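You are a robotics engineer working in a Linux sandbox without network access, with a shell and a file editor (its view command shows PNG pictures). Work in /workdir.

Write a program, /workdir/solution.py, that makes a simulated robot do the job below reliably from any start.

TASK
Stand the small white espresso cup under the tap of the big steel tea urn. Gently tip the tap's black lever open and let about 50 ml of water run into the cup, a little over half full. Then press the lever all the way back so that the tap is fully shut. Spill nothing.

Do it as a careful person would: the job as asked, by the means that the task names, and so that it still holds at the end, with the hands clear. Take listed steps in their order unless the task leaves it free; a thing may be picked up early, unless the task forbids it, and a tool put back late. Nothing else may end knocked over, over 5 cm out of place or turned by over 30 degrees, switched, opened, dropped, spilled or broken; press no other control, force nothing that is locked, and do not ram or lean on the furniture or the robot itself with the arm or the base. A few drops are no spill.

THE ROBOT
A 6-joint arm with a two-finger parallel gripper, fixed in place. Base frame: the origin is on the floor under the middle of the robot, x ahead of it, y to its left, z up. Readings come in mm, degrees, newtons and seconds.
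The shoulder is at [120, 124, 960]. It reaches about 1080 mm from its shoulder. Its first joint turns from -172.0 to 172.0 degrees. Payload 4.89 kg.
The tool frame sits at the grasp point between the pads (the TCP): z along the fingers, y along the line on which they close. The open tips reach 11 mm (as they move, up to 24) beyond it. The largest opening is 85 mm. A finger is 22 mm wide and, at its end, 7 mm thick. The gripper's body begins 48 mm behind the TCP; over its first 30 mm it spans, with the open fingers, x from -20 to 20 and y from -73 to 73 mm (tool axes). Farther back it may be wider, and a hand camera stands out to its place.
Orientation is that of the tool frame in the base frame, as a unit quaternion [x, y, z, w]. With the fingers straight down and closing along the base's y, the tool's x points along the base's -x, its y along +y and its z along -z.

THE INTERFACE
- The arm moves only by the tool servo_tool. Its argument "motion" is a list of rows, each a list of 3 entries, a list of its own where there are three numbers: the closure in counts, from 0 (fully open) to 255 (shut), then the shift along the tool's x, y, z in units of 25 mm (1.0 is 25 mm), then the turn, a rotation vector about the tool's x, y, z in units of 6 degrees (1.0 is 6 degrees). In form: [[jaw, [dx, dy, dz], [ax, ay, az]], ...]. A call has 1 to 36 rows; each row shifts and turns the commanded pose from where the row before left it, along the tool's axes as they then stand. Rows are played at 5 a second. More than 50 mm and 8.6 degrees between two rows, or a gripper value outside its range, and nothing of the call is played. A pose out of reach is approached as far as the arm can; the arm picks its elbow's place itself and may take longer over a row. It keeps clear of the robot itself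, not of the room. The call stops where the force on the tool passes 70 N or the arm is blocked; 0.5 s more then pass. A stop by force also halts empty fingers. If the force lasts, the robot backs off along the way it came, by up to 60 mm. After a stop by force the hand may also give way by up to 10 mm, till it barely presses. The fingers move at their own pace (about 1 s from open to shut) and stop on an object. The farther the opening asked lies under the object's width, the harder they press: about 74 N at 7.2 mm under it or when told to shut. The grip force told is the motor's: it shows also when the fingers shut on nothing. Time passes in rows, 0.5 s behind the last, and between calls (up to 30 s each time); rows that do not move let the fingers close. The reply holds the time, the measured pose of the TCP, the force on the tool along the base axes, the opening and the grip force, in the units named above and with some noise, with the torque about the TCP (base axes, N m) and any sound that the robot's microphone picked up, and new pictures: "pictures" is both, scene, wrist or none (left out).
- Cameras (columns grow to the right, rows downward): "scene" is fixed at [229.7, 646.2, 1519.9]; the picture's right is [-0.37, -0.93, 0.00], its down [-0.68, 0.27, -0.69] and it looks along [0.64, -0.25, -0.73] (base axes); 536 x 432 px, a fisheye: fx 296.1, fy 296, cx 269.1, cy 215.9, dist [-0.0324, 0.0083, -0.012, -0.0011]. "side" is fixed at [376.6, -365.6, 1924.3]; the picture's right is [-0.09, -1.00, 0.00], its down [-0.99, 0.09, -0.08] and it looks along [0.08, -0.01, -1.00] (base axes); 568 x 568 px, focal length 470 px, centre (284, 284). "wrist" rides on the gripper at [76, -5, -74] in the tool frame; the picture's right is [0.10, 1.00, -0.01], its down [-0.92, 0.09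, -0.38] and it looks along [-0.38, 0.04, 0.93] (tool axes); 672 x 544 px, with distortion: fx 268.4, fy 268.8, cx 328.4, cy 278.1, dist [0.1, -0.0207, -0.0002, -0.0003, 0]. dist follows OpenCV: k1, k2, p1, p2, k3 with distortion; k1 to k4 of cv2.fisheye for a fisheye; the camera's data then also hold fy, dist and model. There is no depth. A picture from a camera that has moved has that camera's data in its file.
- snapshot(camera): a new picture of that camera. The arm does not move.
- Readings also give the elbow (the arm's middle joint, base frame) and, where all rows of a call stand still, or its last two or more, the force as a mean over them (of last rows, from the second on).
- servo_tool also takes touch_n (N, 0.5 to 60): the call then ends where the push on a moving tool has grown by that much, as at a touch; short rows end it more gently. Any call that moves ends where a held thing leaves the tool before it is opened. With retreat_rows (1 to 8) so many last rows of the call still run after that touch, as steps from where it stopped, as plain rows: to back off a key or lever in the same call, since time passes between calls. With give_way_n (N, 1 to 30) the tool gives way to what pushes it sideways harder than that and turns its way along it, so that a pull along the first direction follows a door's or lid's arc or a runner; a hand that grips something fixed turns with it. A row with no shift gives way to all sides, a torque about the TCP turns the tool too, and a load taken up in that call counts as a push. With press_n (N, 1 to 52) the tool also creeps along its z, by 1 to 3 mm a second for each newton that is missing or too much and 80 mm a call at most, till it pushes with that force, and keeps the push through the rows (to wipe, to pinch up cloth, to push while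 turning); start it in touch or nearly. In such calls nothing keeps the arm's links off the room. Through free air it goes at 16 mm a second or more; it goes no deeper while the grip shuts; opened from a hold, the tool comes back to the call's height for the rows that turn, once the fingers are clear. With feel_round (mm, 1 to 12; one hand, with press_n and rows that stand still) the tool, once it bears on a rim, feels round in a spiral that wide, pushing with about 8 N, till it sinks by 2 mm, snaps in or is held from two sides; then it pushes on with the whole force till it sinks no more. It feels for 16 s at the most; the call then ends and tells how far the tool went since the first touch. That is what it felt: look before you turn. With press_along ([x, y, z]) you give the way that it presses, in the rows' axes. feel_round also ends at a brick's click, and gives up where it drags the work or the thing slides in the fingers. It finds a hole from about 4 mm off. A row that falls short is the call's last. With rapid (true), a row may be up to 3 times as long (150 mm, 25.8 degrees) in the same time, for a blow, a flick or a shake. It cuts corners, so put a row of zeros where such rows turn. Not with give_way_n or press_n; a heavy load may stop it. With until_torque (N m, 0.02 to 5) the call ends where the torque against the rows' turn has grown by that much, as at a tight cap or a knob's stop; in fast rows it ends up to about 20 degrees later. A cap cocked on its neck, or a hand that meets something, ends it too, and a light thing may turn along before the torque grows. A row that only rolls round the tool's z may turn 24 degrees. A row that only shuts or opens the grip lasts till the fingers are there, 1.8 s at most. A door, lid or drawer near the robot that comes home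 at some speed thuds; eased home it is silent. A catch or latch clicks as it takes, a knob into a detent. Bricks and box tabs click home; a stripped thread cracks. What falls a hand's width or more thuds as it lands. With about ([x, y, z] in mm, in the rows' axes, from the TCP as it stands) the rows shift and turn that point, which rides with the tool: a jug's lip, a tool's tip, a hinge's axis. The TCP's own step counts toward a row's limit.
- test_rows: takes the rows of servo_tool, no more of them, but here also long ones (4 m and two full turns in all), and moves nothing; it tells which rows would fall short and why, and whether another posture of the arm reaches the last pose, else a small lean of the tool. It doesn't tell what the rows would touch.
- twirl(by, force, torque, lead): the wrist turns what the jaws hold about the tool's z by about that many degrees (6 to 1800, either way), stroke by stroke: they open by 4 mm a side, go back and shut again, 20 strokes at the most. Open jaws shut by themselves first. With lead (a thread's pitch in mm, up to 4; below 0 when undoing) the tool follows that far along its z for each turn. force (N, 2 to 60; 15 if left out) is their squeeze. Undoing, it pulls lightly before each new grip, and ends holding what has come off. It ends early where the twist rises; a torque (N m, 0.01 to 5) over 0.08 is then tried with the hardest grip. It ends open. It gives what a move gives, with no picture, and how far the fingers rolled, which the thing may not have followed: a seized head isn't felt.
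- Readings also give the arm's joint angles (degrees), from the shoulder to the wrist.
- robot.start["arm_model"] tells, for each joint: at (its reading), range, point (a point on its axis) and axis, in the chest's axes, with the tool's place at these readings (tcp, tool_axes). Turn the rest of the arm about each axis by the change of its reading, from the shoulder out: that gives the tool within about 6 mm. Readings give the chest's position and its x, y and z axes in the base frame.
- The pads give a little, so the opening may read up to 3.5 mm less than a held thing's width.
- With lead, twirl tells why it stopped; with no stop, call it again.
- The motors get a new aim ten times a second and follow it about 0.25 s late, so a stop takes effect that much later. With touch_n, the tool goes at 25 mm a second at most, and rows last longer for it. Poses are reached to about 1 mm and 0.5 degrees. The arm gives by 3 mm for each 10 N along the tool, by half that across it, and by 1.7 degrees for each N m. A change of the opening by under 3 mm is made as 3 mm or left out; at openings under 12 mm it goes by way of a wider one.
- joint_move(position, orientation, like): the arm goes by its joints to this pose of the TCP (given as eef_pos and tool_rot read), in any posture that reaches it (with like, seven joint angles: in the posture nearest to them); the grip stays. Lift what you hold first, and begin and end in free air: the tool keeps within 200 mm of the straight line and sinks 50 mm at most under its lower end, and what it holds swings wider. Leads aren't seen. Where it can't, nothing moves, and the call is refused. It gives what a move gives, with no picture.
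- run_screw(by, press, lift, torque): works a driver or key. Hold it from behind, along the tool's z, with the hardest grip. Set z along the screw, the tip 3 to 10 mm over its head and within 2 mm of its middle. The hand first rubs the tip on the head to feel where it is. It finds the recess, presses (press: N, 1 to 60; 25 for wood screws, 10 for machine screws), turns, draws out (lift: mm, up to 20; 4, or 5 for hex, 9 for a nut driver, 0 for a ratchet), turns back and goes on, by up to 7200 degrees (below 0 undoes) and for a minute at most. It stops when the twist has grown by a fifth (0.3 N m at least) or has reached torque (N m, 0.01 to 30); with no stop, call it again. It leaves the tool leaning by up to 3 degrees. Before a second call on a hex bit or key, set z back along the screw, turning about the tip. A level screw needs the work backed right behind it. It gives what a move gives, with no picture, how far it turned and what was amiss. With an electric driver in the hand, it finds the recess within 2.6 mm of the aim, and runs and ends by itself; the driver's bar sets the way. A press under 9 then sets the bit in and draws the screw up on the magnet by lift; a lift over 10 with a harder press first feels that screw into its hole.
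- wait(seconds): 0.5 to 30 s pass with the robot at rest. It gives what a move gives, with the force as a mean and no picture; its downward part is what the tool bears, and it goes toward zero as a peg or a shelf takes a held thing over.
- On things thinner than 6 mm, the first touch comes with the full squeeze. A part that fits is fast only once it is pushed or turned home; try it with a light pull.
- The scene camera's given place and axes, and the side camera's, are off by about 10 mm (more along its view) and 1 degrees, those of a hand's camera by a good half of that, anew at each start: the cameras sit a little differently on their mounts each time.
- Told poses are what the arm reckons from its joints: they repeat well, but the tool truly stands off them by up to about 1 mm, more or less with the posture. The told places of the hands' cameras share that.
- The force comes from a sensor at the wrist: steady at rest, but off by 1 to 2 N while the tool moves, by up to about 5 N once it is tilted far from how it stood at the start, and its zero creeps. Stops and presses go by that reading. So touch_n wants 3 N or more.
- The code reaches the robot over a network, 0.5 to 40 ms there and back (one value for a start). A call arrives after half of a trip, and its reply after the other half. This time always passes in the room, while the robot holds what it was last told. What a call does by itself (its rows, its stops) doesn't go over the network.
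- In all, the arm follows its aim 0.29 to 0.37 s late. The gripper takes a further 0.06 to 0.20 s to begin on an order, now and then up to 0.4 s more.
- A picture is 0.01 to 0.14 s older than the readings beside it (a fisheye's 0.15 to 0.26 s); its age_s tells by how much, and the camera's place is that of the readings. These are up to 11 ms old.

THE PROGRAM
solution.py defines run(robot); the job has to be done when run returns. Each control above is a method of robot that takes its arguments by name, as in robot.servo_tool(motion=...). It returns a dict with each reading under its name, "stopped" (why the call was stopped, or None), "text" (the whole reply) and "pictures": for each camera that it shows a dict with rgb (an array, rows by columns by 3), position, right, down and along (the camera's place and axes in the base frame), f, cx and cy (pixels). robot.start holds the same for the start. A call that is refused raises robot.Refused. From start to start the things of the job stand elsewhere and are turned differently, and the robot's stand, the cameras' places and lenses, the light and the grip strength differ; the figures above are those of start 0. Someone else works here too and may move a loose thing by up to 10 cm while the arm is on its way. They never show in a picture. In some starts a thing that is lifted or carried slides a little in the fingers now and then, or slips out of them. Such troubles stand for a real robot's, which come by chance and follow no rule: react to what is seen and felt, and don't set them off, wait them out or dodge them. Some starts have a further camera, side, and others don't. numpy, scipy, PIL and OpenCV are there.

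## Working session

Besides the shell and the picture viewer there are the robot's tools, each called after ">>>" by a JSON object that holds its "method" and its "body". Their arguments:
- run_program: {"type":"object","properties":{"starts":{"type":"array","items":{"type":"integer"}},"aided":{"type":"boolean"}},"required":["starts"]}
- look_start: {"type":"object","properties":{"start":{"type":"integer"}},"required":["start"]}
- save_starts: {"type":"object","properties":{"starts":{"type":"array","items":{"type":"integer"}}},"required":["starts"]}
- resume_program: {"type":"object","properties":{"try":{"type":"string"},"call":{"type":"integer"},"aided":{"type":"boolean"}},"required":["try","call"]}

Start 0 reads:
t: 0.0
eef_pos: [472.0, -49.5, 1274.0]
tool_rot: [0.001, 1.0, 0.0, 0.0]
ft_force: [0.0, 0.0, 0.0]
torque: [0.0, 0.0, 0.0]
width: 85.3
gripper_force: 0.0
joint angles: [-25.7, -10.1, 0.0, 79.5, 69.4, 90.0, -25.6]
elbow: [-4.2, 39.2, 1377.8]
chest position: [-0.1, 0.1, 960.0]
chest axes: [[1.0, 0.0, 0.0], [0.0, 1.0, 0.0], [0.0, 0.0, 1.0]]
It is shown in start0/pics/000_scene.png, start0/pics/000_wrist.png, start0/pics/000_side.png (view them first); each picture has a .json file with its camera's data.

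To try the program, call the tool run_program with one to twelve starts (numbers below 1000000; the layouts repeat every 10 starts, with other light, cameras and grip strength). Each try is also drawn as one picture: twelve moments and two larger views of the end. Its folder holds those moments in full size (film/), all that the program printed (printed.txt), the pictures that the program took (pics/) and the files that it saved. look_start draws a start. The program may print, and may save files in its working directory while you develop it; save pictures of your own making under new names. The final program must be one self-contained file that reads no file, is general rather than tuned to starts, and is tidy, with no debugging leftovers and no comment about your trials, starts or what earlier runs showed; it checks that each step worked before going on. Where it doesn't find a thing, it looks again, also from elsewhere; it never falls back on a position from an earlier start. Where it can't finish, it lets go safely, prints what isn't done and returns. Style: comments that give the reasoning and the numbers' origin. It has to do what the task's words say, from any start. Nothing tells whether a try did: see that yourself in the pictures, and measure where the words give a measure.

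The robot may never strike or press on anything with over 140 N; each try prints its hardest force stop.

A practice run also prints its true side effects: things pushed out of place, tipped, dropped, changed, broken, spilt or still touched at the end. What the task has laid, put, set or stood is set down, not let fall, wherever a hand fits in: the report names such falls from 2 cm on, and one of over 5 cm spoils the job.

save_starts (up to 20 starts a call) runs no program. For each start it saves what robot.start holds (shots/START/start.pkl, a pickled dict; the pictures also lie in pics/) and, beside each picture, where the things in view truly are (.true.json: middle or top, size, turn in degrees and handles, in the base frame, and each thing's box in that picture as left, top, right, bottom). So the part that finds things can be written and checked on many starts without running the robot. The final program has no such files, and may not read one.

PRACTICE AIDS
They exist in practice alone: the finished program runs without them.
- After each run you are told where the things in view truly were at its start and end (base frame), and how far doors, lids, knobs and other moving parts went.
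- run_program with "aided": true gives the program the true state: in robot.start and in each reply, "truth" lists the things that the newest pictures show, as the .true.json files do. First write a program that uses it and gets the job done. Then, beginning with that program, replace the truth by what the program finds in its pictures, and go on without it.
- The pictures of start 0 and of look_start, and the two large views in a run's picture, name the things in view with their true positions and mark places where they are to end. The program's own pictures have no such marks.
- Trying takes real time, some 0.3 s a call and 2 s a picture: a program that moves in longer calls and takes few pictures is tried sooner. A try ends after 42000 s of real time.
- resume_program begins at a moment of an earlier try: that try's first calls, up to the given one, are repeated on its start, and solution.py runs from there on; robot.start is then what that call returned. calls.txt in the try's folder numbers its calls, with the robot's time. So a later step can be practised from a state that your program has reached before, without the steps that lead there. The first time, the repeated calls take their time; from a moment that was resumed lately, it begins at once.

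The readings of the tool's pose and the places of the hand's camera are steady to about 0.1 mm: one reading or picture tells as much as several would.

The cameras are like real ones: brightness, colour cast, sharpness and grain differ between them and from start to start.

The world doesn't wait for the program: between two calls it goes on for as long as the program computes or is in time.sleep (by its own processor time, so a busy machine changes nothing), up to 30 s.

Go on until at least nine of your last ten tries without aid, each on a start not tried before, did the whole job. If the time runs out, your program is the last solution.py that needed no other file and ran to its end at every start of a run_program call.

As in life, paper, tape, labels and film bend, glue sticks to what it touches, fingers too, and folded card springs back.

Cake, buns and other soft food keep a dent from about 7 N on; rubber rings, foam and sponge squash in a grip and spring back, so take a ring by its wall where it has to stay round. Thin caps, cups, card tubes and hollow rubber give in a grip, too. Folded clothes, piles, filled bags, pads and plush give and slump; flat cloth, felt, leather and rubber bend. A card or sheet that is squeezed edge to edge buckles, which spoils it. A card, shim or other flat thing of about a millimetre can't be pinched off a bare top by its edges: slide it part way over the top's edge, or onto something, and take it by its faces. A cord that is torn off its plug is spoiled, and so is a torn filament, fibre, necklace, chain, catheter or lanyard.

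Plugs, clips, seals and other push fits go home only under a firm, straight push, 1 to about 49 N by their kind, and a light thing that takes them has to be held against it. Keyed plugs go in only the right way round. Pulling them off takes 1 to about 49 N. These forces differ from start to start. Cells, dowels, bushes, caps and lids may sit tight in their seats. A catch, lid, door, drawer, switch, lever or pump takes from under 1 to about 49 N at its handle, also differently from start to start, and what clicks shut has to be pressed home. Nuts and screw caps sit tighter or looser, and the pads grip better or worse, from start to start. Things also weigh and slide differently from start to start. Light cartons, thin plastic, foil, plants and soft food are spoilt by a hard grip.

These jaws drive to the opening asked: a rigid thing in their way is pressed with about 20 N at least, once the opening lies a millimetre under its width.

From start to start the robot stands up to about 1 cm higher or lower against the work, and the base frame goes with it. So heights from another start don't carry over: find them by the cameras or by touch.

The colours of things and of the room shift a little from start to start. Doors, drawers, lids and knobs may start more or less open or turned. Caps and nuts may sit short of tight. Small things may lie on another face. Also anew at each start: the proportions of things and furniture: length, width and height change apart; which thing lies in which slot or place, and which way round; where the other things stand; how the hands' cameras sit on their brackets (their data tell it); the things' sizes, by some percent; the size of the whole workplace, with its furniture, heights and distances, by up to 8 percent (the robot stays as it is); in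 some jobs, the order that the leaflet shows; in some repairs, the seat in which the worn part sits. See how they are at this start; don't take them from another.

```bash
cd /workdir; ls -laR . | head -50; for f in start0/pics/*.json; do echo $f; cat $f; echo; done; nproc; python3 -c "import cv2, scipy, numpy; print(cv2.__version__, scipy.__version__, numpy.__version__)"; pip list 2>/dev/null
```

```text
.:
total 16
drwxr-xr-x  4 agent agent 4096 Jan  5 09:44 .
drwxr-xr-x 22 root  root  4096 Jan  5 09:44 ..
drwxr-xr-x  2 agent agent 4096 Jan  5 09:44 pics
drwxr-xr-x  3 agent agent 4096 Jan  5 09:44 start0

./pics:
total 8
drwxr-xr-x 2 agent agent 4096 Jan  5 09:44 .
drwxr-xr-x 4 agent agent 4096 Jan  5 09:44 ..

./start0:
total 12
drwxr-xr-x 3 agent agent 4096 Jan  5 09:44 .
drwxr-xr-x 4 agent agent 4096 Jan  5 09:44 ..
drwxr-xr-x 2 agent agent 4096 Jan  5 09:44 pics

./start0/pics:
total 1076
drwxr-xr-x 2 agent agent   4096 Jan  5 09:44 .
drwxr-xr-x 3 agent agent   4096 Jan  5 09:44 ..
-rw-r--r-- 1 agent agent    273 Jan  1  1970 000_scene.json
-rw-r--r-- 1 agent agent 344463 Jan  1  1970 000_scene.png
-rw-r--r-- 1 agent agent    197 Jan  1  1970 000_side.json
-rw-r--r-- 1 agent agent 383612 Jan  1  1970 000_side.png
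-rw-r--r-- 1 agent agent    273 Jan  1  1970 000_wrist.json
-rw-r--r-- 1 agent agent 347880 Jan  1  1970 000_wrist.png
start0/pics/000_scene.json
{"position": [229.7, 646.2, 1519.9], "right": [-0.366, -0.9306, 0.0], "down": [-0.6752, 0.2655, -0.6882], "along": [0.6405, -0.2519, -0.7255], "f": 296.1, "cx": 269.1, "cy": 215.9, "fy": 296.0, "dist": [-0.0324, 0.0083, -0.012, -0.0011], "model": "fisheye", "age_s": 0.239}
start0/pics/000_side.json
{"position": [376.6, -365.6, 1924.3], "right": [-0.0929, -0.9957, 0.0], "down": [-0.9927, 0.0926, -0.0769], "along": [0.0765, -0.0071, -0.997], "f": 469.8, "cx": 284.0, "cy": 284.0, "age_s": 0.087}
start0/pics/000_wrist.json
{"position": [397.4, -54.6, 1347.1], "right": [-0.0929, 0.9957, 0.0057], "down": [0.9224, 0.0839, 0.3771], "along": [0.3749, 0.0402, -0.9261], "f": 268.4, "cx": 328.4, "cy": 278.1, "fy": 268.8, "dist": [0.1, -0.0207, -0.0002, -0.0003, 0], "model": "radial", "age_s": 0.046}
2
4.12.0 1.16.1 2.3.5
```

View /workdir/start0/pics/000_scene.png

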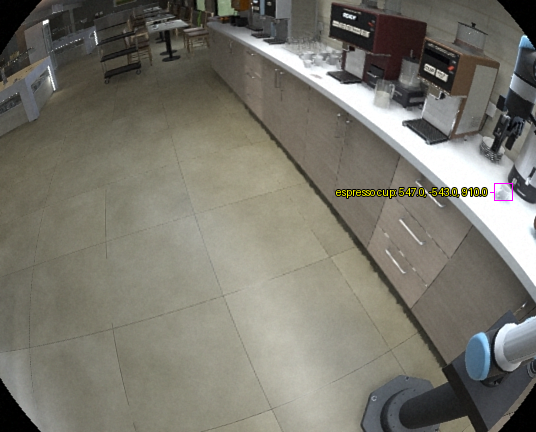

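View /workdir/start0/pics/000_wrist.png

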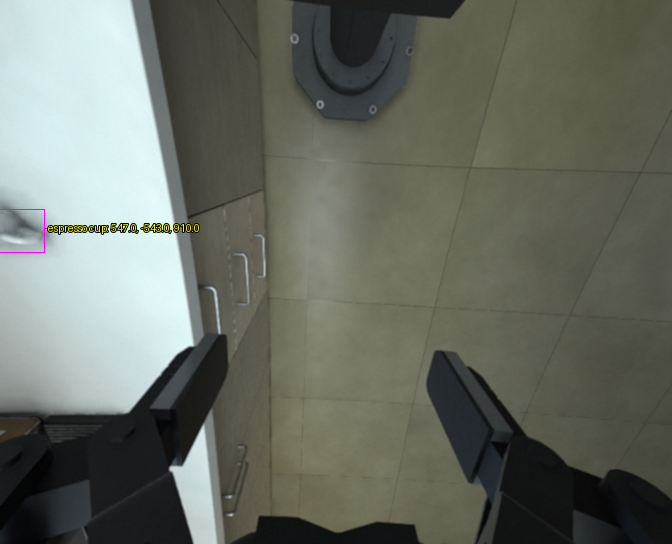

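View /workdir/start0/pics/000_side.png

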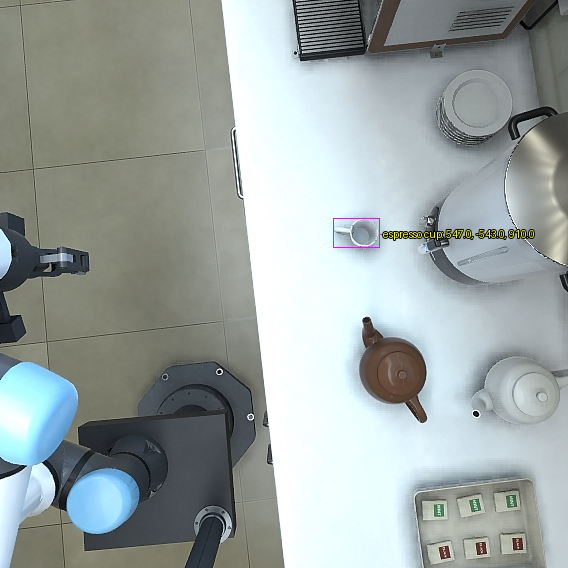

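>>> {"method": "save_starts", "body": {"starts": [0,1,2,3,4,5,6,7,8,9,10,11,12,13,14,15,16,17,18,19]}}

```text
shots/0: start.pkl, pics/000_scene.true.json, pics/000_wrist.true.json, pics/000_side.true.json
shots/1: start.pkl, pics/000_scene.true.json, pics/000_wrist.true.json, pics/000_side.true.json
shots/2: start.pkl, pics/000_scene.true.json, pics/000_wrist.true.json, pics/000_side.true.json
shots/3: start.pkl, pics/000_scene.true.json, pics/000_wrist.true.json, pics/000_side.true.json
shots/4: start.pkl, pics/000_scene.true.json, pics/000_wrist.true.json, pics/000_side.true.json
shots/5: start.pkl, pics/000_scene.true.json, pics/000_wrist.true.json, pics/000_side.true.json
shots/6: start.pkl, pics/000_scene.true.json, pics/000_wrist.true.json, pics/000_side.true.json
shots/7: start.pkl, pics/000_scene.true.json, pics/000_wrist.true.json, pics/000_side.true.json
shots/8: start.pkl, pics/000_scene.true.json, pics/000_wrist.true.json, pics/000_side.true.json
shots/9: start.pkl, pics/000_scene.true.json, pics/000_wrist.true.json, pics/000_side.true.json
shots/10: start.pkl, pics/000_scene.true.json, pics/000_wrist.true.json, pics/000_side.true.json
shots/11: start.pkl, pics/000_scene.true.json, pics/000_wrist.true.json, pics/000_side.true.json
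shots/12: start.pkl, pics/000_scene.true.json, pics/000_wrist.true.json, pics/000_side.true.json
shots/13: start.pkl, pics/000_scene.true.json, pics/000_wrist.true.json, pics/000_side.true.json
shots/14: start.pkl, pics/000_scene.true.json, pics/000_wrist.true.json, pics/000_side.true.json
shots/15: start.pkl, pics/000_scene.true.json, pics/000_wrist.true.json, pics/000_side.true.json
shots/16: start.pkl, pics/000_scene.true.json, pics/000_wrist.true.json, pics/000_side.true.json
shots/17: start.pkl, pics/000_scene.true.json, pics/000_wrist.true.json, pics/000_side.true.json
shots/18: start.pkl, pics/000_scene.true.json, pics/000_wrist.true.json, pics/000_side.true.json
shots/19: start.pkl, pics/000_scene.true.json, pics/000_wrist.true.json, pics/000_side.true.json
```

```bash
cd /workdir; ls shots/0 shots/0/pics; for i in 0 1 2 3; do cat shots/$i/pics/*.true.json; echo; done; python3 -c "
import pickle
s=pickle.load(open('shots/0/start.pkl','rb'))
for k,v in s.items():
    if k!='pictures': print(k,v)
for k,v in s['pictures'].items():
    print(k,{a:b for a,b in v.items() if a!='rgb'})
"
```

```text
shots/0:
pics
start.pkl

shots/0/pics:
000_scene.json
000_scene.png
000_scene.true.json
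000_side.json
000_side.png
000_side.true.json
000_wrist.json
000_wrist.png
000_wrist.true.json
{"time_s": 0.0, "things": [{"name": "espresso cup", "centre": [547.0, -543.0, 910.0], "size": [97.0, 59.0, 54.0], "yaw": 75.0, "tilt": 0, "foot_top_z": [883.0, 938.0], "handles": [[558.0, -503.0, 914.0]], "box": [494, 183, 512, 200]}]}{"time_s": 0.0, "things": [{"name": "espresso cup", "centre": [547.0, -543.0, 910.0], "size": [97.0, 59.0, 54.0], "yaw": 75.0, "tilt": 0, "foot_top_z": [883.0, 938.0], "handles": [[558.0, -503.0, 914.0]], "box": [333, 218, 379, 247]}]}{"time_s": 0.0, "things": [{"name": "espresso cup", "centre": [547.0, -543.0, 910.0], "size": [97.0, 59.0, 54.0], "yaw": 75.0, "tilt": 0, "foot_top_z": [883.0, 938.0], "handles": [[558.0, -503.0, 914.0]], "box": [-25, 209, 44, 252]}]}
{"time_s": 0.0, "things": [{"name": "espresso cup", "centre": [403.0, -411.0, 933.0], "size": [101.0, 61.0, 56.0], "yaw": -138.0, "tilt": 0, "foot_top_z": [905.0, 962.0], "handles": [[371.0, -440.0, 937.0]], "box": [304, 404, 343, 438]}, {"name": "teapot lid", "centre": [141.0, -644.0, 1036.0], "size": [87.0, 87.0, 41.0], "yaw": 160.0, "tilt": 0, "foot_top_z": [1016.0, 1056.0], "handles": [[141.0, -644.0, 1052.0]], "box": [202, 290, 241, 327]}, {"name": "teapot", "centre": [144.0, -645.0, 965.0], "size": [257.0, 143.0, 121.0], "yaw": 160.0, "tilt": 0, "foot_top_z": [905.0, 1026.0], "handles": [[29.0, -604.0, 974.0]], "box": [188, 270, 257, 363]}, {"name": "tea bag", "centre": [-97.0, -621.0, 913.0], "corners": [[-111.0, -590.0, 913.0], [-122.0, -643.0, 914.0], [-83.0, -652.0, 914.0], [-72.0, -598.0, 914.0]], "top_z": 917.0, "box": [234, 239, 257, 254]}, {"name": "tea bag", "centre": [-188.0, -611.0, 913.0], "corners": [[-167.0, -584.0, 914.0], [-207.0, -583.0, 913.0], [-209.0, -637.0, 914.0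], [-168.0, -639.0, 914.0]], "top_z": 917.0, "box": [241, 216, 261, 227]}, {"name": "tea bag", "centre": [-106.0, -702.0, 913.0], "corners": [[-85.0, -675.0, 914.0], [-125.0, -674.0, 913.0], [-127.0, -728.0, 914.0], [-86.0, -729.0, 914.0]], "top_z": 917.0, "box": [209, 235, 229, 250]}, {"name": "tea box", "centre": [-151.0, -696.0, 925.0], "size": [203.0, 264.0, 41.0], "yaw": 174.0, "tilt": 0, "foot_top_z": [905.0, 946.0], "box": [173, 195, 268, 262]}, {"name": "tea bag", "centre": [-197.0, -691.0, 913.0], "corners": [[-173.0, -667.0, 914.0], [-213.0, -662.0, 913.0], [-220.0, -716.0, 914.0], [-180.0, -721.0, 914.0]], "top_z": 917.0, "box": [216, 211, 237, 226]}, {"name": "teapot lid", "centre": [156.0, -842.0, 1036.0], "size": [87.0, 87.0, 41.0], "yaw": -122.0, "tilt": 0, "foot_top_z": [1016.0, 1056.0], "handles": [[156.0, -842.0, 1052.0]], "box": [127, 288, 163, 325]}]}{"time_s": 0.0, "things": [{"name": "espresso cup", "centre": [403.0, -411.0, 933.0], "size": [101.0, 61.0, 56.0], "yaw": -138.0, "tilt": 0, "foot_top_z": [905.0, 962.0], "handles": [[371.0, -440.0, 937.0]], "box": [306, 383, 350, 437]}, {"name": "teapot lid", "centre": [141.0, -644.0, 1036.0], "size": [87.0, 87.0, 41.0], "yaw": 160.0, "tilt": 0, "foot_top_z": [1016.0, 1056.0], "handles": [[141.0, -644.0, 1052.0]], "box": [192, 197, 243, 245]}, {"name": "teapot", "centre": [144.0, -645.0, 965.0], "size": [257.0, 143.0, 121.0], "yaw": 160.0, "tilt": 0, "foot_top_z": [905.0, 1026.0], "handles": [[29.0, -604.0, 974.0]], "box": [171, 175, 261, 287]}, {"name": "tea bag", "centre": [-97.0, -621.0, 913.0], "corners": [[-111.0, -590.0, 913.0], [-122.0, -643.0, 914.0], [-83.0, -652.0, 914.0], [-72.0, -598.0, 914.0]], "top_z": 917.0, "box": [245, 126, 279, 153]}, {"name": "tea bag", "centre": [-188.0, -611.0, 913.0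], "corners": [[-167.0, -584.0, 914.0], [-207.0, -583.0, 913.0], [-209.0, -637.0, 914.0], [-168.0, -639.0, 914.0]], "top_z": 917.0, "box": [261, 90, 292, 114]}, {"name": "tea bag", "centre": [-106.0, -702.0, 913.0], "corners": [[-85.0, -675.0, 914.0], [-125.0, -674.0, 913.0], [-127.0, -728.0, 914.0], [-86.0, -729.0, 914.0]], "top_z": 917.0, "box": [208, 117, 240, 140]}, {"name": "tea box", "centre": [-151.0, -696.0, 925.0], "size": [203.0, 264.0, 41.0], "yaw": 174.0, "tilt": 0, "foot_top_z": [905.0, 946.0], "box": [151, 45, 306, 165]}, {"name": "tea bag", "centre": [-197.0, -691.0, 913.0], "corners": [[-173.0, -667.0, 914.0], [-213.0, -662.0, 913.0], [-220.0, -716.0, 914.0], [-180.0, -721.0, 914.0]], "top_z": 917.0, "box": [223, 80, 255, 104]}, {"name": "teapot lid", "centre": [156.0, -842.0, 1036.0], "size": [87.0, 87.0, 41.0], "yaw": -122.0, "tilt": 0, "foot_top_z": [1016.0, 1056.0], "handles": [[156.0, -842.0, 1052.0]], "box": [76, 185, 128, 232]}]}{"time_s": 0.0, "things": [{"name": "espresso cup", "centre": [403.0, -411.0, 933.0], "size": [101.0, 61.0, 56.0], "yaw": -138.0, "tilt": 0, "foot_top_z": [905.0, 962.0], "handles": [[371.0, -440.0, 937.0]], "box": [345, 376, 381, 419]}, {"name": "teapot lid", "centre": [141.0, -644.0, 1036.0], "size": [87.0, 87.0, 41.0], "yaw": 160.0, "tilt": 0, "foot_top_z": [1016.0, 1056.0], "handles": [[141.0, -644.0, 1052.0]], "box": [182, 286, 248, 339]}, {"name": "teapot", "centre": [144.0, -645.0, 965.0], "size": [257.0, 143.0, 121.0], "yaw": 160.0, "tilt": 0, "foot_top_z": [905.0, 1026.0], "handles": [[29.0, -604.0, 974.0]], "box": [177, 222, 279, 370]}, {"name": "tea bag", "centre": [-97.0, -621.0, 913.0], "corners": [[-111.0, -590.0, 913.0], [-122.0, -643.0, 914.0], [-83.0, -652.0, 914.0], [-72.0, -598.0, 914.0]], "top_z": 917.0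, "box": [220, 102, 266, 149]}, {"name": "tea bag", "centre": [-188.0, -611.0, 913.0], "corners": [[-167.0, -584.0, 914.0], [-207.0, -583.0, 913.0], [-209.0, -637.0, 914.0], [-168.0, -639.0, 914.0]], "top_z": 917.0, "box": [215, 10, 266, 64]}, {"name": "tea bag", "centre": [-106.0, -702.0, 913.0], "corners": [[-85.0, -675.0, 914.0], [-125.0, -674.0, 913.0], [-127.0, -728.0, 914.0], [-86.0, -729.0, 914.0]], "top_z": 917.0, "box": [156, 92, 207, 134]}, {"name": "tea box", "centre": [-151.0, -696.0, 925.0], "size": [203.0, 264.0, 41.0], "yaw": 174.0, "tilt": 0, "foot_top_z": [905.0, 946.0], "box": [25, -17, 281, 176]}, {"name": "tea bag", "centre": [-197.0, -691.0, 913.0], "corners": [[-173.0, -667.0, 914.0], [-213.0, -662.0, 913.0], [-220.0, -716.0, 914.0], [-180.0, -721.0, 914.0]], "top_z": 917.0, "box": [144, -8, 199, 51]}, {"name": "teapot lid", "centre": [156.0, -842.0, 1036.0], "size": [87.0, 87.0, 41.0], "yaw": -122.0, "tilt": 0, "foot_top_z": [1016.0, 1056.0], "handles": [[156.0, -842.0, 1052.0]], "box": [35, 287, 107, 340]}]}
{"time_s": 0.0, "things": [{"name": "espresso cup", "centre": [642.0, -544.0, 901.0], "size": [97.0, 59.0, 55.0], "yaw": -51.0, "tilt": 0, "foot_top_z": [874.0, 929.0], "handles": [[668.0, -577.0, 905.0]], "box": [450, 334, 483, 368]}, {"name": "teapot lid", "centre": [104.0, -549.0, 1001.0], "size": [84.0, 84.0, 39.0], "yaw": 159.0, "tilt": 0, "foot_top_z": [981.0, 1020.0], "handles": [[104.0, -549.0, 1016.0]], "box": [281, 394, 320, 428]}, {"name": "tea urn tap lever", "centre": [473.0, -683.0, 1044.0], "handles": [[473.0, -683.0, 1057.0]], "moves": "turns", "axis": [-0.97, 0.26, 0.0], "pivot": [473.0, -683.0, 1019.0], "now": 0.0, "shut_open": [0.0, 60.0], "box": [450, 404, 471, 420]}, {"name": "teapot", "centre": [107.0, -550.0, 932.0], "size":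 [248.0, 138.0, 116.0], "yaw": 159.0, "tilt": 0, "foot_top_z": [874.0, 990.0], "handles": [[-4.0, -508.0, 941.0]], "box": [248, 380, 360, 435]}]}{"time_s": 0.0, "things": [{"name": "espresso cup", "centre": [642.0, -544.0, 901.0], "size": [97.0, 59.0, 55.0], "yaw": -51.0, "tilt": 0, "foot_top_z": [874.0, 929.0], "handles": [[668.0, -577.0, 905.0]], "box": [361, 467, 415, 557]}, {"name": "teapot lid", "centre": [104.0, -549.0, 1001.0], "size": [84.0, 84.0, 39.0], "yaw": 159.0, "tilt": 0, "foot_top_z": [981.0, 1020.0], "handles": [[104.0, -549.0, 1016.0]], "box": [0, 194, 41, 263]}, {"name": "tea urn tap lever", "centre": [473.0, -683.0, 1044.0], "handles": [[473.0, -683.0, 1057.0]], "moves": "turns", "axis": [-0.97, 0.26, 0.0], "pivot": [473.0, -683.0, 1019.0], "now": 0.0, "shut_open": [0.0, 60.0], "box": [166, 514, 189, 534]}, {"name": "teapot", "centre": [107.0, -550.0, 932.0], "size": [248.0, 138.0, 116.0], "yaw": 159.0, "tilt": 0, "foot_top_z": [874.0, 990.0], "handles": [[-4.0, -508.0, 941.0]], "box": [0, 187, 78, 321]}]}{"time_s": 0.0, "things": [{"name": "espresso cup", "centre": [642.0, -544.0, 901.0], "size": [97.0, 59.0, 55.0], "yaw": -51.0, "tilt": 0, "foot_top_z": [874.0, 929.0], "handles": [[668.0, -577.0, 905.0]], "box": [277, 328, 309, 360]}, {"name": "teapot lid", "centre": [104.0, -549.0, 1001.0], "size": [84.0, 84.0, 39.0], "yaw": 159.0, "tilt": 0, "foot_top_z": [981.0, 1020.0], "handles": [[104.0, -549.0, 1016.0]], "box": [127, -38, 218, 68]}, {"name": "tea urn tap lever", "centre": [473.0, -683.0, 1044.0], "handles": [[473.0, -683.0, 1057.0]], "moves": "turns", "axis": [-0.97, 0.26, 0.0], "pivot": [473.0, -683.0, 1019.0], "now": 0.0, "shut_open": [0.0, 60.0], "box": [151, 323, 179, 351]}, {"name": "teapot", "centre": [107.0, -550.0, 932.0], "size": [248.0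, 138.0, 116.0], "yaw": 159.0, "tilt": 0, "foot_top_z": [874.0, 990.0], "handles": [[-4.0, -508.0, 941.0]], "box": [122, -38, 267, 155]}]}
{"time_s": 0.0, "things": [{"name": "espresso cup", "centre": [432.0, -300.0, 945.0], "size": [102.0, 62.0, 57.0], "yaw": 39.0, "tilt": 0, "foot_top_z": [917.0, 974.0], "handles": [[466.0, -273.0, 949.0]], "box": [249, 386, 278, 410]}, {"name": "teapot lid", "centre": [242.0, -588.0, 1049.0], "size": [88.0, 88.0, 41.0], "yaw": 156.0, "tilt": 0, "foot_top_z": [1029.0, 1070.0], "handles": [[242.0, -588.0, 1065.0]], "box": [158, 461, 209, 502]}, {"name": "teapot", "centre": [245.0, -590.0, 978.0], "size": [260.0, 144.0, 122.0], "yaw": 156.0, "tilt": 0, "foot_top_z": [917.0, 1039.0], "handles": [[132.0, -539.0, 987.0]], "box": [142, 450, 241, 514]}, {"name": "tea bag", "centre": [10.0, -638.0, 925.0], "corners": [[-11.0, -611.0, 925.0], [-10.0, -666.0, 926.0], [30.0, -666.0, 926.0], [30.0, -610.0, 926.0]], "top_z": 929.0, "box": [91, 467, 132, 499]}, {"name": "tea bag", "centre": [18.0, -720.0, 925.0], "corners": [[33.0, -689.0, 926.0], [-7.0, -697.0, 925.0], [3.0, -751.0, 926.0], [43.0, -743.0, 926.0]], "top_z": 929.0, "box": [101, 494, 120, 504]}, {"name": "tea bag", "centre": [-82.0, -647.0, 925.0], "corners": [[-67.0, -616.0, 926.0], [-107.0, -624.0, 925.0], [-97.0, -678.0, 926.0], [-57.0, -671.0, 926.0]], "top_z": 929.0, "box": [62, 457, 105, 494]}, {"name": "tea box", "centre": [-28.0, -724.0, 937.0], "size": [205.0, 267.0, 41.0], "yaw": -174.0, "tilt": 0, "foot_top_z": [917.0, 958.0], "box": [33, 431, 148, 512]}, {"name": "teapot lid", "centre": [308.0, -825.0, 1049.0], "size": [88.0, 88.0, 41.0], "yaw": -106.0, "tilt": 0, "foot_top_z": [1029.0, 1070.0], "handles": [[308.0, -825.0, 1065.0]]}]}{"time_s": 0.0, "things": [{"name": "espresso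 cup", "centre": [432.0, -300.0, 945.0], "size": [102.0, 62.0, 57.0], "yaw": 39.0, "tilt": 0, "foot_top_z": [917.0, 974.0], "handles": [[466.0, -273.0, 949.0]], "box": [211, 305, 270, 350]}, {"name": "teapot lid", "centre": [242.0, -588.0, 1049.0], "size": [88.0, 88.0, 41.0], "yaw": 156.0, "tilt": 0, "foot_top_z": [1029.0, 1070.0], "handles": [[242.0, -588.0, 1065.0]], "box": [447, 346, 513, 412]}, {"name": "teapot", "centre": [245.0, -590.0, 978.0], "size": [260.0, 144.0, 122.0], "yaw": 156.0, "tilt": 0, "foot_top_z": [917.0, 1039.0], "handles": [[132.0, -539.0, 987.0]], "box": [417, 283, 522, 456]}, {"name": "tea bag", "centre": [10.0, -638.0, 925.0], "corners": [[-11.0, -611.0, 925.0], [-10.0, -666.0, 926.0], [30.0, -666.0, 926.0], [30.0, -610.0, 926.0]], "top_z": 929.0}, {"name": "tea bag", "centre": [18.0, -720.0, 925.0], "corners": [[33.0, -689.0, 926.0], [-7.0, -697.0, 925.0], [3.0, -751.0, 926.0], [43.0, -743.0, 926.0]], "top_z": 929.0}, {"name": "tea bag", "centre": [-82.0, -647.0, 925.0], "corners": [[-67.0, -616.0, 926.0], [-107.0, -624.0, 925.0], [-97.0, -678.0, 926.0], [-57.0, -671.0, 926.0]], "top_z": 929.0}, {"name": "tea box", "centre": [-28.0, -724.0, 937.0], "size": [205.0, 267.0, 41.0], "yaw": -174.0, "tilt": 0, "foot_top_z": [917.0, 958.0], "box": [546, 475, 568, 494]}, {"name": "teapot lid", "centre": [308.0, -825.0, 1049.0], "size": [88.0, 88.0, 41.0], "yaw": -106.0, "tilt": 0, "foot_top_z": [1029.0, 1070.0], "handles": [[308.0, -825.0, 1065.0]]}]}{"time_s": 0.0, "things": [{"name": "espresso cup", "centre": [432.0, -300.0, 945.0], "size": [102.0, 62.0, 57.0], "yaw": 39.0, "tilt": 0, "foot_top_z": [917.0, 974.0], "handles": [[466.0, -273.0, 949.0]], "box": [387, 385, 425, 439]}, {"name": "teapot lid", "centre": [242.0, -588.0, 1049.0], "size": [88.0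, 88.0, 41.0], "yaw": 156.0, "tilt": 0, "foot_top_z": [1029.0, 1070.0], "handles": [[242.0, -588.0, 1065.0]], "box": [174, 298, 255, 365]}, {"name": "teapot", "centre": [245.0, -590.0, 978.0], "size": [260.0, 144.0, 122.0], "yaw": 156.0, "tilt": 0, "foot_top_z": [917.0, 1039.0], "handles": [[132.0, -539.0, 987.0]], "box": [166, 228, 288, 381]}, {"name": "tea bag", "centre": [10.0, -638.0, 925.0], "corners": [[-11.0, -611.0, 925.0], [-10.0, -666.0, 926.0], [30.0, -666.0, 926.0], [30.0, -610.0, 926.0]], "top_z": 929.0, "box": [173, 91, 226, 138]}, {"name": "tea bag", "centre": [18.0, -720.0, 925.0], "corners": [[33.0, -689.0, 926.0], [-7.0, -697.0, 925.0], [3.0, -751.0, 926.0], [43.0, -743.0, 926.0]], "top_z": 929.0, "box": [100, 90, 161, 135]}, {"name": "tea bag", "centre": [-82.0, -647.0, 925.0], "corners": [[-67.0, -616.0, 926.0], [-107.0, -624.0, 925.0], [-97.0, -678.0, 926.0], [-57.0, -671.0, 926.0]], "top_z": 929.0, "box": [155, -10, 217, 45]}, {"name": "tea box", "centre": [-28.0, -724.0, 937.0], "size": [205.0, 267.0, 41.0], "yaw": -174.0, "tilt": 0, "foot_top_z": [917.0, 958.0], "box": [-22, -20, 242, 166]}, {"name": "teapot lid", "centre": [308.0, -825.0, 1049.0], "size": [88.0, 88.0, 41.0], "yaw": -106.0, "tilt": 0, "foot_top_z": [1029.0, 1070.0], "handles": [[308.0, -825.0, 1065.0]], "box": [-23, 331, 49, 396]}]}
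stopped None
text t: 0.0
eef_pos: [472.0, -49.5, 1274.0]
tool_rot: [0.001, 1.0, 0.0, 0.0]
ft_force: [0.0, 0.0, 0.0]
torque: [0.0, 0.0, 0.0]
width: 85.3
gripper_force: 0.0
joint angles: [-25.7, -10.1, 0.0, 79.5, 69.4, 90.0, -25.6]
elbow: [-4.2, 39.2, 1377.8]
chest position: [-0.1, 0.1, 960.0]
chest axes: [[1.0, 0.0, 0.0], [0.0, 1.0, 0.0], [0.0, 0.0, 1.0]]
t 0.0
eef_pos [472.0, -49.5, 1274.0]
tool_rot [0.001, 1.0, 0.0, 0.0]
ft_force [0.0, 0.0, 0.0]
torque [0.0, 0.0, 0.0]
width 85.3
gripper_force 0.0
joint angles [-25.7, -10.1, 0.0, 79.5, 69.4, 90.0, -25.6]
elbow [-4.2, 39.2, 1377.8]
chest position [-0.1, 0.1, 960.0]
chest axes [[1.0, 0.0, 0.0], [0.0, 1.0, 0.0], [0.0, 0.0, 1.0]]
arm_model {'at': [-25.7, -10.07, 0.0, 79.52, 69.44, 89.97, -25.58], 'range': [[-170.0, 170.0], [-95.0, 112.0], [0.0, 0.0], [2.0, 164.0], [-66.0, 273.0], [-170.0, 170.0], [-175.0, 175.0]], 'point': [[60.0, 0.0, 0.0], [119.9, 124.3, 0.0], [119.9, 124.3, 0.0], [-3.9, 38.5, 418.5], [326.8, -120.7, 556.1], [381.9, -6.2, 556.1], [472.0, -49.6, 456.0]], 'axis': [[0.0, 0.0, 1.0], [0.4337, 0.901, 0.0], [0.0, 0.0, 0.0], [0.4337, 0.901, 0.0], [-0.4337, -0.901, 0.0], [-0.901, 0.4337, 0.0001], [0.0001, 0.0005, -1.0]], 'slides': [False, False, False, False, False, False, False], 'tcp': [472.0, -49.5, 314.0], 'tool_axes': [[-1.0, 0.0022, -0.0001], [0.0022, 1.0, 0.0005], [0.0001, 0.0005, -1.0]]}
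scene {'position': array([ 229.7,  646.2, 1519.9]), 'right': array([-0.366 , -0.9306,  0.    ]), 'down': array([-0.6752,  0.2655, -0.6882]), 'along': array([ 0.6405, -0.2519, -0.7255]), 'f': 296.1, 'cx': 269.1, 'cy': 215.9, 'fy': 296.0, 'dist': array([-0.0324,  0.0083, -0.012 , -0.0011]), 'model': 'fisheye', 'age_s': 0.239}
wrist {'position': array([ 397.4,  -54.6, 1347.1]), 'right': array([-0.0929,  0.9957,  0.0057]), 'down': array([0.9224, 0.0839, 0.3771]), 'along': array([ 0.3749,  0.0402, -0.9261]), 'f': 268.4, 'cx': 328.4, 'cy': 278.1, 'fy': 268.8, 'dist': array([ 0.1   , -0.0207, -0.0002, -0.0003,  0.    ]), 'model': 'radial', 'age_s': 0.046}
side {'position': array([ 376.6, -365.6, 1924.3]), 'right': array([-0.0929, -0.9957,  0.    ]), 'down': array([-0.9927,  0.0926, -0.0769]), 'along': array([ 0.0765, -0.0071, -0.997 ]), 'f': 469.8, 'cx': 284.0, 'cy': 284.0, 'age_s': 0.087}
```

```bash
cd /workdir; mkdir -p dev; cat > dev/summ.py <<'E'
import pickle,json,glob,sys
import numpy as np
from PIL import Image
for i in range(20):
    s=pickle.load(open(f'shots/{i}/start.pkl','rb'))
    th={}
    for f in glob.glob(f'shots/{i}/pics/*.true.json'):
        for t in json.load(open(f))['things']:
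            th[(t['name'],tuple(t['centre']))]=t
    print(i,s['eef_pos'],s['tool_rot'],s['joint angles'],s['chest position'],s['chest axes'][0],list(s['pictures']), s['pictures']['wrist']['rgb'].shape,s['pictures']['wrist']['f'],s['pictures']['wrist'].get('model'))
    for k,t in th.items():
        if k[0] in('tea bag','teapot lid'):continue
        print('    ',{a:b for a,b in t.items() if a!='box'})
E
python3 dev/summ.py
cat > dev/mont.py <<'E'
import sys
from PIL import Image, ImageDraw
def mont(files,out,cols=3,w=640):
    ims=[Image.open(f).convert('RGB') for f in files]
    ims=[im.resize((w,int(im.height*w/im.width)),Image.LANCZOS) for im in ims]
    h=max(i.height for i in ims)
    rows=(len(ims)+cols-1)//cols
    M=Image.new('RGB',(cols*w,rows*h))
    for k,im in enumerate(ims):
        ImageDraw.Draw(im).text((3,3),files[k][-40:],fill=(255,0,0))
        M.paste(im,((k%cols)*w,(k//cols)*h))
    M.save(out)
if __name__=='__main__':
    mont(sys.argv[4:],sys.argv[1],int(sys.argv[2]),int(sys.argv[3]))
E
python3 dev/mont.py dev/m_wrist.png 4 480 shots/{0..9}/pics/000_wrist.png shots/1{0,1}/pics/000_wrist.png
python3 dev/mont.py dev/m_scene.png 4 480 shots/{0..9}/pics/000_scene.png shots/1{0,1}/pics/000_scene.png
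python3 dev/mont.py dev/m_side.png 4 480 shots/{0..9}/pics/000_side.png shots/1{0,1}/pics/000_side.png
```

```text
0 [472.0, -49.5, 1274.0] [0.001, 1.0, 0.0, 0.0] [-25.7, -10.1, 0.0, 79.5, 69.4, 90.0, -25.6] [-0.1, 0.1, 960.0] [1.0, 0.0, 0.0] ['scene', 'wrist', 'side'] (544, 672, 3) 268.4 radial
     {'name': 'espresso cup', 'centre': [547.0, -543.0, 910.0], 'size': [97.0, 59.0, 54.0], 'yaw': 75.0, 'tilt': 0, 'foot_top_z': [883.0, 938.0], 'handles': [[558.0, -503.0, 914.0]]}
1 [20.8, -473.7, 1215.8] [0.0, 1.0, -0.001, 0.0] [-111.1, -4.0, 0.0, 83.1, 79.2, 90.0, -111.1] [-0.2, -0.2, 960.0] [1.0, -0.0002, 0.0] ['scene', 'wrist', 'side'] (544, 672, 3) 233.1 radial
     {'name': 'espresso cup', 'centre': [403.0, -411.0, 933.0], 'size': [101.0, 61.0, 56.0], 'yaw': -138.0, 'tilt': 0, 'foot_top_z': [905.0, 962.0], 'handles': [[371.0, -440.0, 937.0]]}
     {'name': 'teapot', 'centre': [144.0, -645.0, 965.0], 'size': [257.0, 143.0, 121.0], 'yaw': 160.0, 'tilt': 0, 'foot_top_z': [905.0, 1026.0], 'handles': [[29.0, -604.0, 974.0]]}
     {'name': 'tea box', 'centre': [-151.0, -696.0, 925.0], 'size': [203.0, 264.0, 41.0], 'yaw': 174.0, 'tilt': 0, 'foot_top_z': [905.0, 946.0]}
2 [290.7, -370.2, 1277.1] [0.0, 1.0, 0.0, 0.0] [-76.0, -7.0, 0.0, 76.5, 69.5, 90.0, -76.0] [0.2, 0.1, 960.1] [1.0, -0.0002, 0.0] ['scene', 'wrist', 'side'] (544, 672, 3) 248.7 radial
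     {'name': 'espresso cup', 'centre': [642.0, -544.0, 901.0], 'size': [97.0, 59.0, 55.0], 'yaw': -51.0, 'tilt': 0, 'foot_top_z': [874.0, 929.0], 'handles': [[668.0, -577.0, 905.0]]}
     {'name': 'tea urn tap lever', 'centre': [473.0, -683.0, 1044.0], 'handles': [[473.0, -683.0, 1057.0]], 'moves': 'turns', 'axis': [-0.97, 0.26, 0.0], 'pivot': [473.0, -683.0, 1019.0], 'now': 0.0, 'shut_open': [0.0, 60.0]}
     {'name': 'teapot', 'centre': [107.0, -550.0, 932.0], 'size': [248.0, 138.0, 116.0], 'yaw': 159.0, 'tilt': 0, 'foot_top_z': [874.0, 990.0], 'handles': [[-4.0, -508.0, 941.0]]}
3 [139.0, -464.4, 1228.7] [0.0, 1.0, 0.0, 0.0] [-96.9, -4.1, 0.0, 81.3, 77.2, 90.0, -96.9] [0.0, 0.1, 960.2] [1.0, 0.0002, 0.0] ['scene', 'wrist', 'side'] (544, 672, 3) 279.5 radial
     {'name': 'espresso cup', 'centre': [432.0, -300.0, 945.0], 'size': [102.0, 62.0, 57.0], 'yaw': 39.0, 'tilt': 0, 'foot_top_z': [917.0, 974.0], 'handles': [[466.0, -273.0, 949.0]]}
     {'name': 'teapot', 'centre': [245.0, -590.0, 978.0], 'size': [260.0, 144.0, 122.0], 'yaw': 156.0, 'tilt': 0, 'foot_top_z': [917.0, 1039.0], 'handles': [[132.0, -539.0, 987.0]]}
     {'name': 'tea box', 'centre': [-28.0, -724.0, 937.0], 'size': [205.0, 267.0, 41.0], 'yaw': -174.0, 'tilt': 0, 'foot_top_z': [917.0, 958.0]}
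4 [349.1, -328.3, 1270.4] [-0.001, 1.0, 0.0, 0.0] [-66.5, -7.2, 0.0, 77.7, 70.5, 90.0, -66.5] [-0.2, 0.0, 960.0] [1.0, 0.0005, 0.0] ['scene', 'wrist', 'side'] (544, 672, 3) 236.0 radial
     {'name': 'espresso cup', 'centre': [803.0, -338.0, 926.0], 'size': [99.0, 60.0, 56.0], 'yaw': 58.0, 'tilt': 0, 'foot_top_z': [899.0, 954.0], 'handles': [[825.0, -302.0, 930.0]]}
     {'name': 'tea urn tap lever', 'centre': [517.0, -632.0, 1072.0], 'handles': [[517.0, -632.0, 1085.0]], 'moves': 'turns', 'axis': [-0.87, -0.49, 0.0], 'pivot': [517.0, -632.0, 1047.0], 'now': 0.0, 'shut_open': [0.0, 60.0]}
     {'name': 'teapot', 'centre': [186.0, -590.0, 958.0], 'size': [253.0, 140.0, 119.0], 'yaw': 165.0, 'tilt': 0, 'foot_top_z': [899.0, 1017.0], 'handles': [[69.0, -559.0, 967.0]]}
5 [-41.4, -558.7, 1229.3] [-0.001, 1.0, 0.0, 0.0] [-114.0, 9.6, 0.0, 66.8, 76.4, 90.0, -114.0] [0.2, 0.0, 960.1] [1.0, 0.0002, 0.0] ['scene', 'wrist', 'side'] (544, 672, 3) 273.9 radial
     {'name': 'espresso cup', 'centre': [449.0, -478.0, 946.0], 'size': [102.0, 62.0, 57.0], 'yaw': -43.0, 'tilt': 0, 'foot_top_z': [917.0, 974.0], 'handles': [[481.0, -508.0, 949.0]]}
     {'name': 'teapot', 'centre': [84.0, -656.0, 978.0], 'size': [260.0, 145.0, 122.0], 'yaw': 156.0, 'tilt': 0, 'foot_top_z': [917.0, 1039.0], 'handles': [[-30.0, -605.0, 987.0]]}
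     {'name': 'tea box', 'centre': [-198.0, -774.0, 938.0], 'size': [206.0, 268.0, 41.0], 'yaw': 177.0, 'tilt': 0, 'foot_top_z': [917.0, 958.0]}
     {'name': 'teapot', 'centre': [86.0, -895.0, 978.0], 'size': [260.0, 145.0, 122.0], 'yaw': -88.0, 'tilt': 0, 'foot_top_z': [917.0, 1039.0], 'handles': [[90.0, -1019.0, 987.0]]}
6 [361.6, -141.0, 1302.6] [0.0, 1.0, 0.0, 0.0] [-48.8, -19.4, 0.0, 81.5, 62.0, 90.0, -48.8] [-0.0, 0.0, 959.9] [1.0, -0.0001, 0.0] ['scene', 'wrist', 'side'] (544, 672, 3) 263.9 radial
     {'name': 'espresso cup', 'centre': [604.0, 32.0, 919.0], 'size': [99.0, 60.0, 56.0], 'yaw': 73.0, 'tilt': 0, 'foot_top_z': [891.0, 947.0], 'handles': [[616.0, 73.0, 923.0]]}
     {'name': 'teapot', 'centre': [535.0, -320.0, 951.0], 'size': [253.0, 140.0, 119.0], 'yaw': -7.0, 'tilt': 0, 'foot_top_z': [891.0, 1010.0], 'handles': [[655.0, -334.0, 960.0]]}
7 [153.6, -448.8, 1239.3] [0.0, 1.0, 0.0, 0.0] [-95.2, -5.6, 0.0, 81.0, 75.5, 90.0, -95.2] [0.0, -0.1, 960.1] [1.0, 0.0, 0.0] ['scene', 'wrist', 'side'] (544, 672, 3) 241.0 radial
     {'name': 'espresso cup', 'centre': [329.0, -484.0, 910.0], 'size': [97.0, 59.0, 54.0], 'yaw': 69.0, 'tilt': 0, 'foot_top_z': [883.0, 937.0], 'handles': [[344.0, -445.0, 914.0]]}
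     {'name': 'teapot', 'centre': [126.0, -542.0, 941.0], 'size': [247.0, 137.0, 116.0], 'yaw': -100.0, 'tilt': 0, 'foot_top_z': [883.0, 999.0], 'handles': [[106.0, -658.0, 950.0]]}
     {'name': 'tea urn tap lever', 'centre': [472.0, -681.0, 1052.0], 'handles': [[472.0, -681.0, 1065.0]], 'moves': 'turns', 'axis': [-0.91, 0.41, 0.0], 'pivot': [472.0, -681.0, 1028.0], 'now': 0.0, 'shut_open': [0.0, 60.0]}
8 [383.2, -302.3, 1295.4] [-0.001, 1.0, 0.0, 0.0] [-60.7, -5.2, 0.0, 72.1, 66.8, 90.0, -60.8] [0.0, 0.2, 960.0] [1.0, 0.0003, 0.0] ['scene', 'wrist', 'side'] (544, 672, 3) 266.6 radial
     {'name': 'espresso cup', 'centre': [673.0, -382.0, 911.0], 'size': [97.0, 59.0, 54.0], 'yaw': 137.0, 'tilt': 0, 'foot_top_z': [884.0, 939.0], 'handles': [[642.0, -354.0, 915.0]]}
9 [32.4, -545.2, 1261.9] [0.0, 1.0, 0.0, 0.0] [-107.1, 7.7, 0.0, 64.0, 71.7, 90.0, -107.1] [0.1, 0.0, 960.0] [1.0, 0.0002, 0.0] ['scene', 'wrist', 'side'] (544, 672, 3) 296.5 radial
     {'name': 'espresso cup', 'centre': [290.0, -399.0, 924.0], 'size': [99.0, 60.0, 56.0], 'yaw': 28.0, 'tilt': 0, 'foot_top_z': [896.0, 952.0], 'handles': [[327.0, -379.0, 927.0]]}
     {'name': 'teapot', 'centre': [174.0, -554.0, 955.0], 'size': [253.0, 140.0, 119.0], 'yaw': -154.0, 'tilt': 0, 'foot_top_z': [896.0, 1015.0], 'handles': [[65.0, -607.0, 964.0]]}
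     {'name': 'tea urn tap lever', 'centre': [369.0, -714.0, 1069.0], 'handles': [[369.0, -714.0, 1082.0]], 'moves': 'turns', 'axis': [-0.81, -0.59, 0.0], 'pivot': [369.0, -714.0, 1044.0], 'now': 0.0, 'shut_open': [0.0, 60.0]}
     {'name': 'tea box', 'centre': [-162.0, -700.0, 916.0], 'size': [200.0, 260.0, 40.0], 'yaw': 174.0, 'tilt': 0, 'foot_top_z': [896.0, 936.0]}
10 [335.6, -334.7, 1293.5] [0.0, 1.0, 0.0, 0.0] [-68.5, -6.5, 0.0, 73.5, 66.9, 90.0, -68.5] [-0.0, -0.1, 959.9] [1.0, 0.0, 0.0] ['scene', 'wrist', 'side'] (544, 672, 3) 284.2 radial
     {'name': 'espresso cup', 'centre': [547.0, -543.0, 910.0], 'size': [97.0, 59.0, 54.0], 'yaw': 75.0, 'tilt': 0, 'foot_top_z': [883.0, 938.0], 'handles': [[558.0, -503.0, 914.0]]}
     {'name': 'tea urn tap lever', 'centre': [490.0, -666.0, 1053.0], 'handles': [[490.0, -666.0, 1065.0]], 'moves': 'turns', 'axis': [-0.98, -0.21, 0.0], 'pivot': [490.0, -666.0, 1028.0], 'now': 0.0, 'shut_open': [0.0, 60.0]}
     {'name': 'teapot', 'centre': [252.0, -587.0, 941.0], 'size': [248.0, 138.0, 116.0], 'yaw': -154.0, 'tilt': 0, 'foot_top_z': [883.0, 999.0], 'handles': [[145.0, -639.0, 950.0]]}
11 [373.8, -295.2, 1286.2] [0.0, 1.0, 0.0, 0.0] [-61.4, -7.3, 0.0, 75.3, 67.9, 90.0, -61.4] [0.1, 0.2, 960.1] [1.0, 0.0, 0.0] ['scene', 'wrist', 'side'] (544, 672, 3) 297.2 radial
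     {'name': 'espresso cup', 'centre': [403.0, -411.0, 933.0], 'size': [101.0, 61.0, 56.0], 'yaw': -138.0, 'tilt': 0, 'foot_top_z': [905.0, 962.0], 'handles': [[371.0, -440.0, 937.0]]}
12 [-1.9, -474.3, 1208.7] [0.0, 1.0, 0.0, 0.0] [-113.7, -3.7, 0.0, 83.9, 80.2, 90.0, -113.7] [0.0, 0.1, 960.0] [1.0, -0.0002, 0.0] ['scene', 'wrist', 'side'] (544, 672, 3) 280.2 radial
     {'name': 'espresso cup', 'centre': [642.0, -544.0, 901.0], 'size': [97.0, 59.0, 55.0], 'yaw': -51.0, 'tilt': 0, 'foot_top_z': [874.0, 929.0], 'handles': [[668.0, -577.0, 905.0]]}
     {'name': 'teapot', 'centre': [107.0, -550.0, 932.0], 'size': [248.0, 138.0, 116.0], 'yaw': 159.0, 'tilt': 0, 'foot_top_z': [874.0, 990.0], 'handles': [[-4.0, -508.0, 941.0]]}
     {'name': 'tea box', 'centre': [-171.0, -674.0, 894.0], 'size': [196.0, 255.0, 39.0], 'yaw': 174.0, 'tilt': 0, 'foot_top_z': [874.0, 913.0]}
13 [346.1, -176.1, 1311.0] [0.001, 1.0, 0.001, 0.0] [-55.1, -18.5, 0.0, 79.4, 60.9, 90.0, -55.0] [-0.0, 0.0, 959.9] [1.0, 0.0002, 0.0] ['scene', 'wrist', 'side'] (544, 672, 3) 253.6 radial
     {'name': 'espresso cup', 'centre': [432.0, -300.0, 945.0], 'size': [102.0, 62.0, 57.0], 'yaw': 39.0, 'tilt': 0, 'foot_top_z': [917.0, 974.0], 'handles': [[466.0, -273.0, 949.0]]}
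14 [99.4, -498.7, 1251.2] [-0.001, 1.0, 0.0, 0.0] [-101.1, 0.7, 0.0, 73.3, 73.9, 90.0, -101.1] [-0.1, 0.1, 960.0] [1.0, 0.0005, 0.0] ['scene', 'wrist', 'side'] (544, 672, 3) 276.8 radial
     {'name': 'espresso cup', 'centre': [803.0, -338.0, 926.0], 'size': [99.0, 60.0, 56.0], 'yaw': 58.0, 'tilt': 0, 'foot_top_z': [899.0, 954.0], 'handles': [[825.0, -302.0, 930.0]]}
     {'name': 'teapot', 'centre': [186.0, -590.0, 958.0], 'size': [253.0, 140.0, 119.0], 'yaw': 165.0, 'tilt': 0, 'foot_top_z': [899.0, 1017.0], 'handles': [[69.0, -559.0, 967.0]]}
     {'name': 'tea box', 'centre': [-41.0, -743.0, 919.0], 'size': [200.0, 260.0, 40.0], 'yaw': -175.0, 'tilt': 0, 'foot_top_z': [899.0, 939.0]}
15 [467.7, -187.2, 1250.7] [0.0, 1.0, 0.0, 0.001] [-42.1, -6.6, 0.0, 80.2, 73.7, 90.0, -42.1] [0.2, 0.0, 960.0] [1.0, 0.0002, 0.0] ['scene', 'wrist', 'side'] (544, 672, 3) 260.0 radial
     {'name': 'espresso cup', 'centre': [449.0, -478.0, 946.0], 'size': [102.0, 62.0, 57.0], 'yaw': -43.0, 'tilt': 0, 'foot_top_z': [917.0, 974.0], 'handles': [[481.0, -508.0, 949.0]]}
16 [384.7, -51.4, 1317.6] [0.0, 1.0, 0.0, 0.0] [-33.0, -19.0, 0.0, 78.7, 59.8, 90.0, -33.0] [0.0, -0.1, 960.0] [1.0, 0.0, 0.0] ['scene', 'wrist', 'side'] (544, 672, 3) 247.0 radial
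     {'name': 'espresso cup', 'centre': [604.0, 32.0, 919.0], 'size': [99.0, 60.0, 56.0], 'yaw': 73.0, 'tilt': 0, 'foot_top_z': [891.0, 947.0], 'handles': [[616.0, 73.0, 923.0]]}
     {'name': 'tea urn tap lever', 'centre': [718.0, 64.0, 1064.0], 'handles': [[718.0, 64.0, 1077.0]], 'moves': 'turns', 'axis': [-0.76, -0.65, 0.0], 'pivot': [718.0, 64.0, 1039.0], 'now': 0.0, 'shut_open': [0.0, 60.0]}
     {'name': 'urn lid', 'centre': [819.0, -54.0, 1298.0], 'size': [236.0, 236.0, 57.0], 'yaw': -139.0, 'tilt': 0, 'foot_top_z': [1270.0, 1327.0], 'handles': [[819.0, -54.0, 1320.0]]}
17 [260.4, -442.6, 1187.2] [0.0, 1.0, 0.0, 0.0] [-81.6, -3.0, 0.0, 86.4, 83.4, 90.0, -81.6] [0.0, 0.1, 960.2] [1.0, 0.0001, 0.0] ['scene', 'wrist', 'side'] (544, 672, 3) 223.4 radial
     {'name': 'espresso cup', 'centre': [329.0, -484.0, 910.0], 'size': [97.0, 59.0, 54.0], 'yaw': 69.0, 'tilt': 0, 'foot_top_z': [883.0, 937.0], 'handles': [[344.0, -445.0, 914.0]]}
     {'name': 'teapot', 'centre': [126.0, -542.0, 941.0], 'size': [247.0, 137.0, 116.0], 'yaw': -100.0, 'tilt': 0, 'foot_top_z': [883.0, 999.0], 'handles': [[106.0, -658.0, 950.0]]}
     {'name': 'tea urn tap lever', 'centre': [472.0, -680.0, 1052.0], 'handles': [[472.0, -680.0, 1065.0]], 'moves': 'turns', 'axis': [-0.91, 0.41, 0.0], 'pivot': [472.0, -680.0, 1028.0], 'now': 0.0, 'shut_open': [0.0, 60.0]}
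     {'name': 'urn lid', 'centre': [410.0, -820.0, 1281.0], 'size': [231.0, 231.0, 56.0], 'yaw': 156.0, 'tilt': 0, 'foot_top_z': [1253.0, 1309.0], 'handles': [[410.0, -820.0, 1302.0]]}
18 [365.8, -128.6, 1289.9] [0.0, 1.0, -0.001, 0.0] [-46.6, -20.4, 0.0, 84.1, 63.8, 90.1, -46.6] [0.0, 0.0, 960.1] [1.0, 0.0003, 0.0] ['scene', 'wrist', 'side'] (544, 672, 3) 273.7 radial
     {'name': 'espresso cup', 'centre': [673.0, -382.0, 911.0], 'size': [97.0, 59.0, 54.0], 'yaw': 137.0, 'tilt': 0, 'foot_top_z': [884.0, 939.0], 'handles': [[642.0, -354.0, 915.0]]}
19 [153.5, -449.0, 1232.0] [0.0, 1.0, 0.0, 0.0] [-95.2, -5.8, 0.0, 82.3, 76.6, 90.0, -95.2] [-0.0, -0.1, 959.9] [1.0, 0.0, 0.0] ['scene', 'wrist', 'side'] (544, 672, 3) 257.1 radial
     {'name': 'espresso cup', 'centre': [290.0, -399.0, 924.0], 'size': [99.0, 60.0, 56.0], 'yaw': 28.0, 'tilt': 0, 'foot_top_z': [896.0, 952.0], 'handles': [[327.0, -380.0, 927.0]]}
     {'name': 'teapot', 'centre': [174.0, -554.0, 955.0], 'size': [253.0, 140.0, 119.0], 'yaw': -154.0, 'tilt': 0, 'foot_top_z': [896.0, 1015.0], 'handles': [[65.0, -607.0, 964.0]]}
     {'name': 'tea urn tap lever', 'centre': [369.0, -714.0, 1069.0], 'handles': [[369.0, -714.0, 1082.0]], 'moves': 'turns', 'axis': [-0.81, -0.59, 0.0], 'pivot': [369.0, -714.0, 1044.0], 'now': 0.0, 'shut_open': [0.0, 60.0]}
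```

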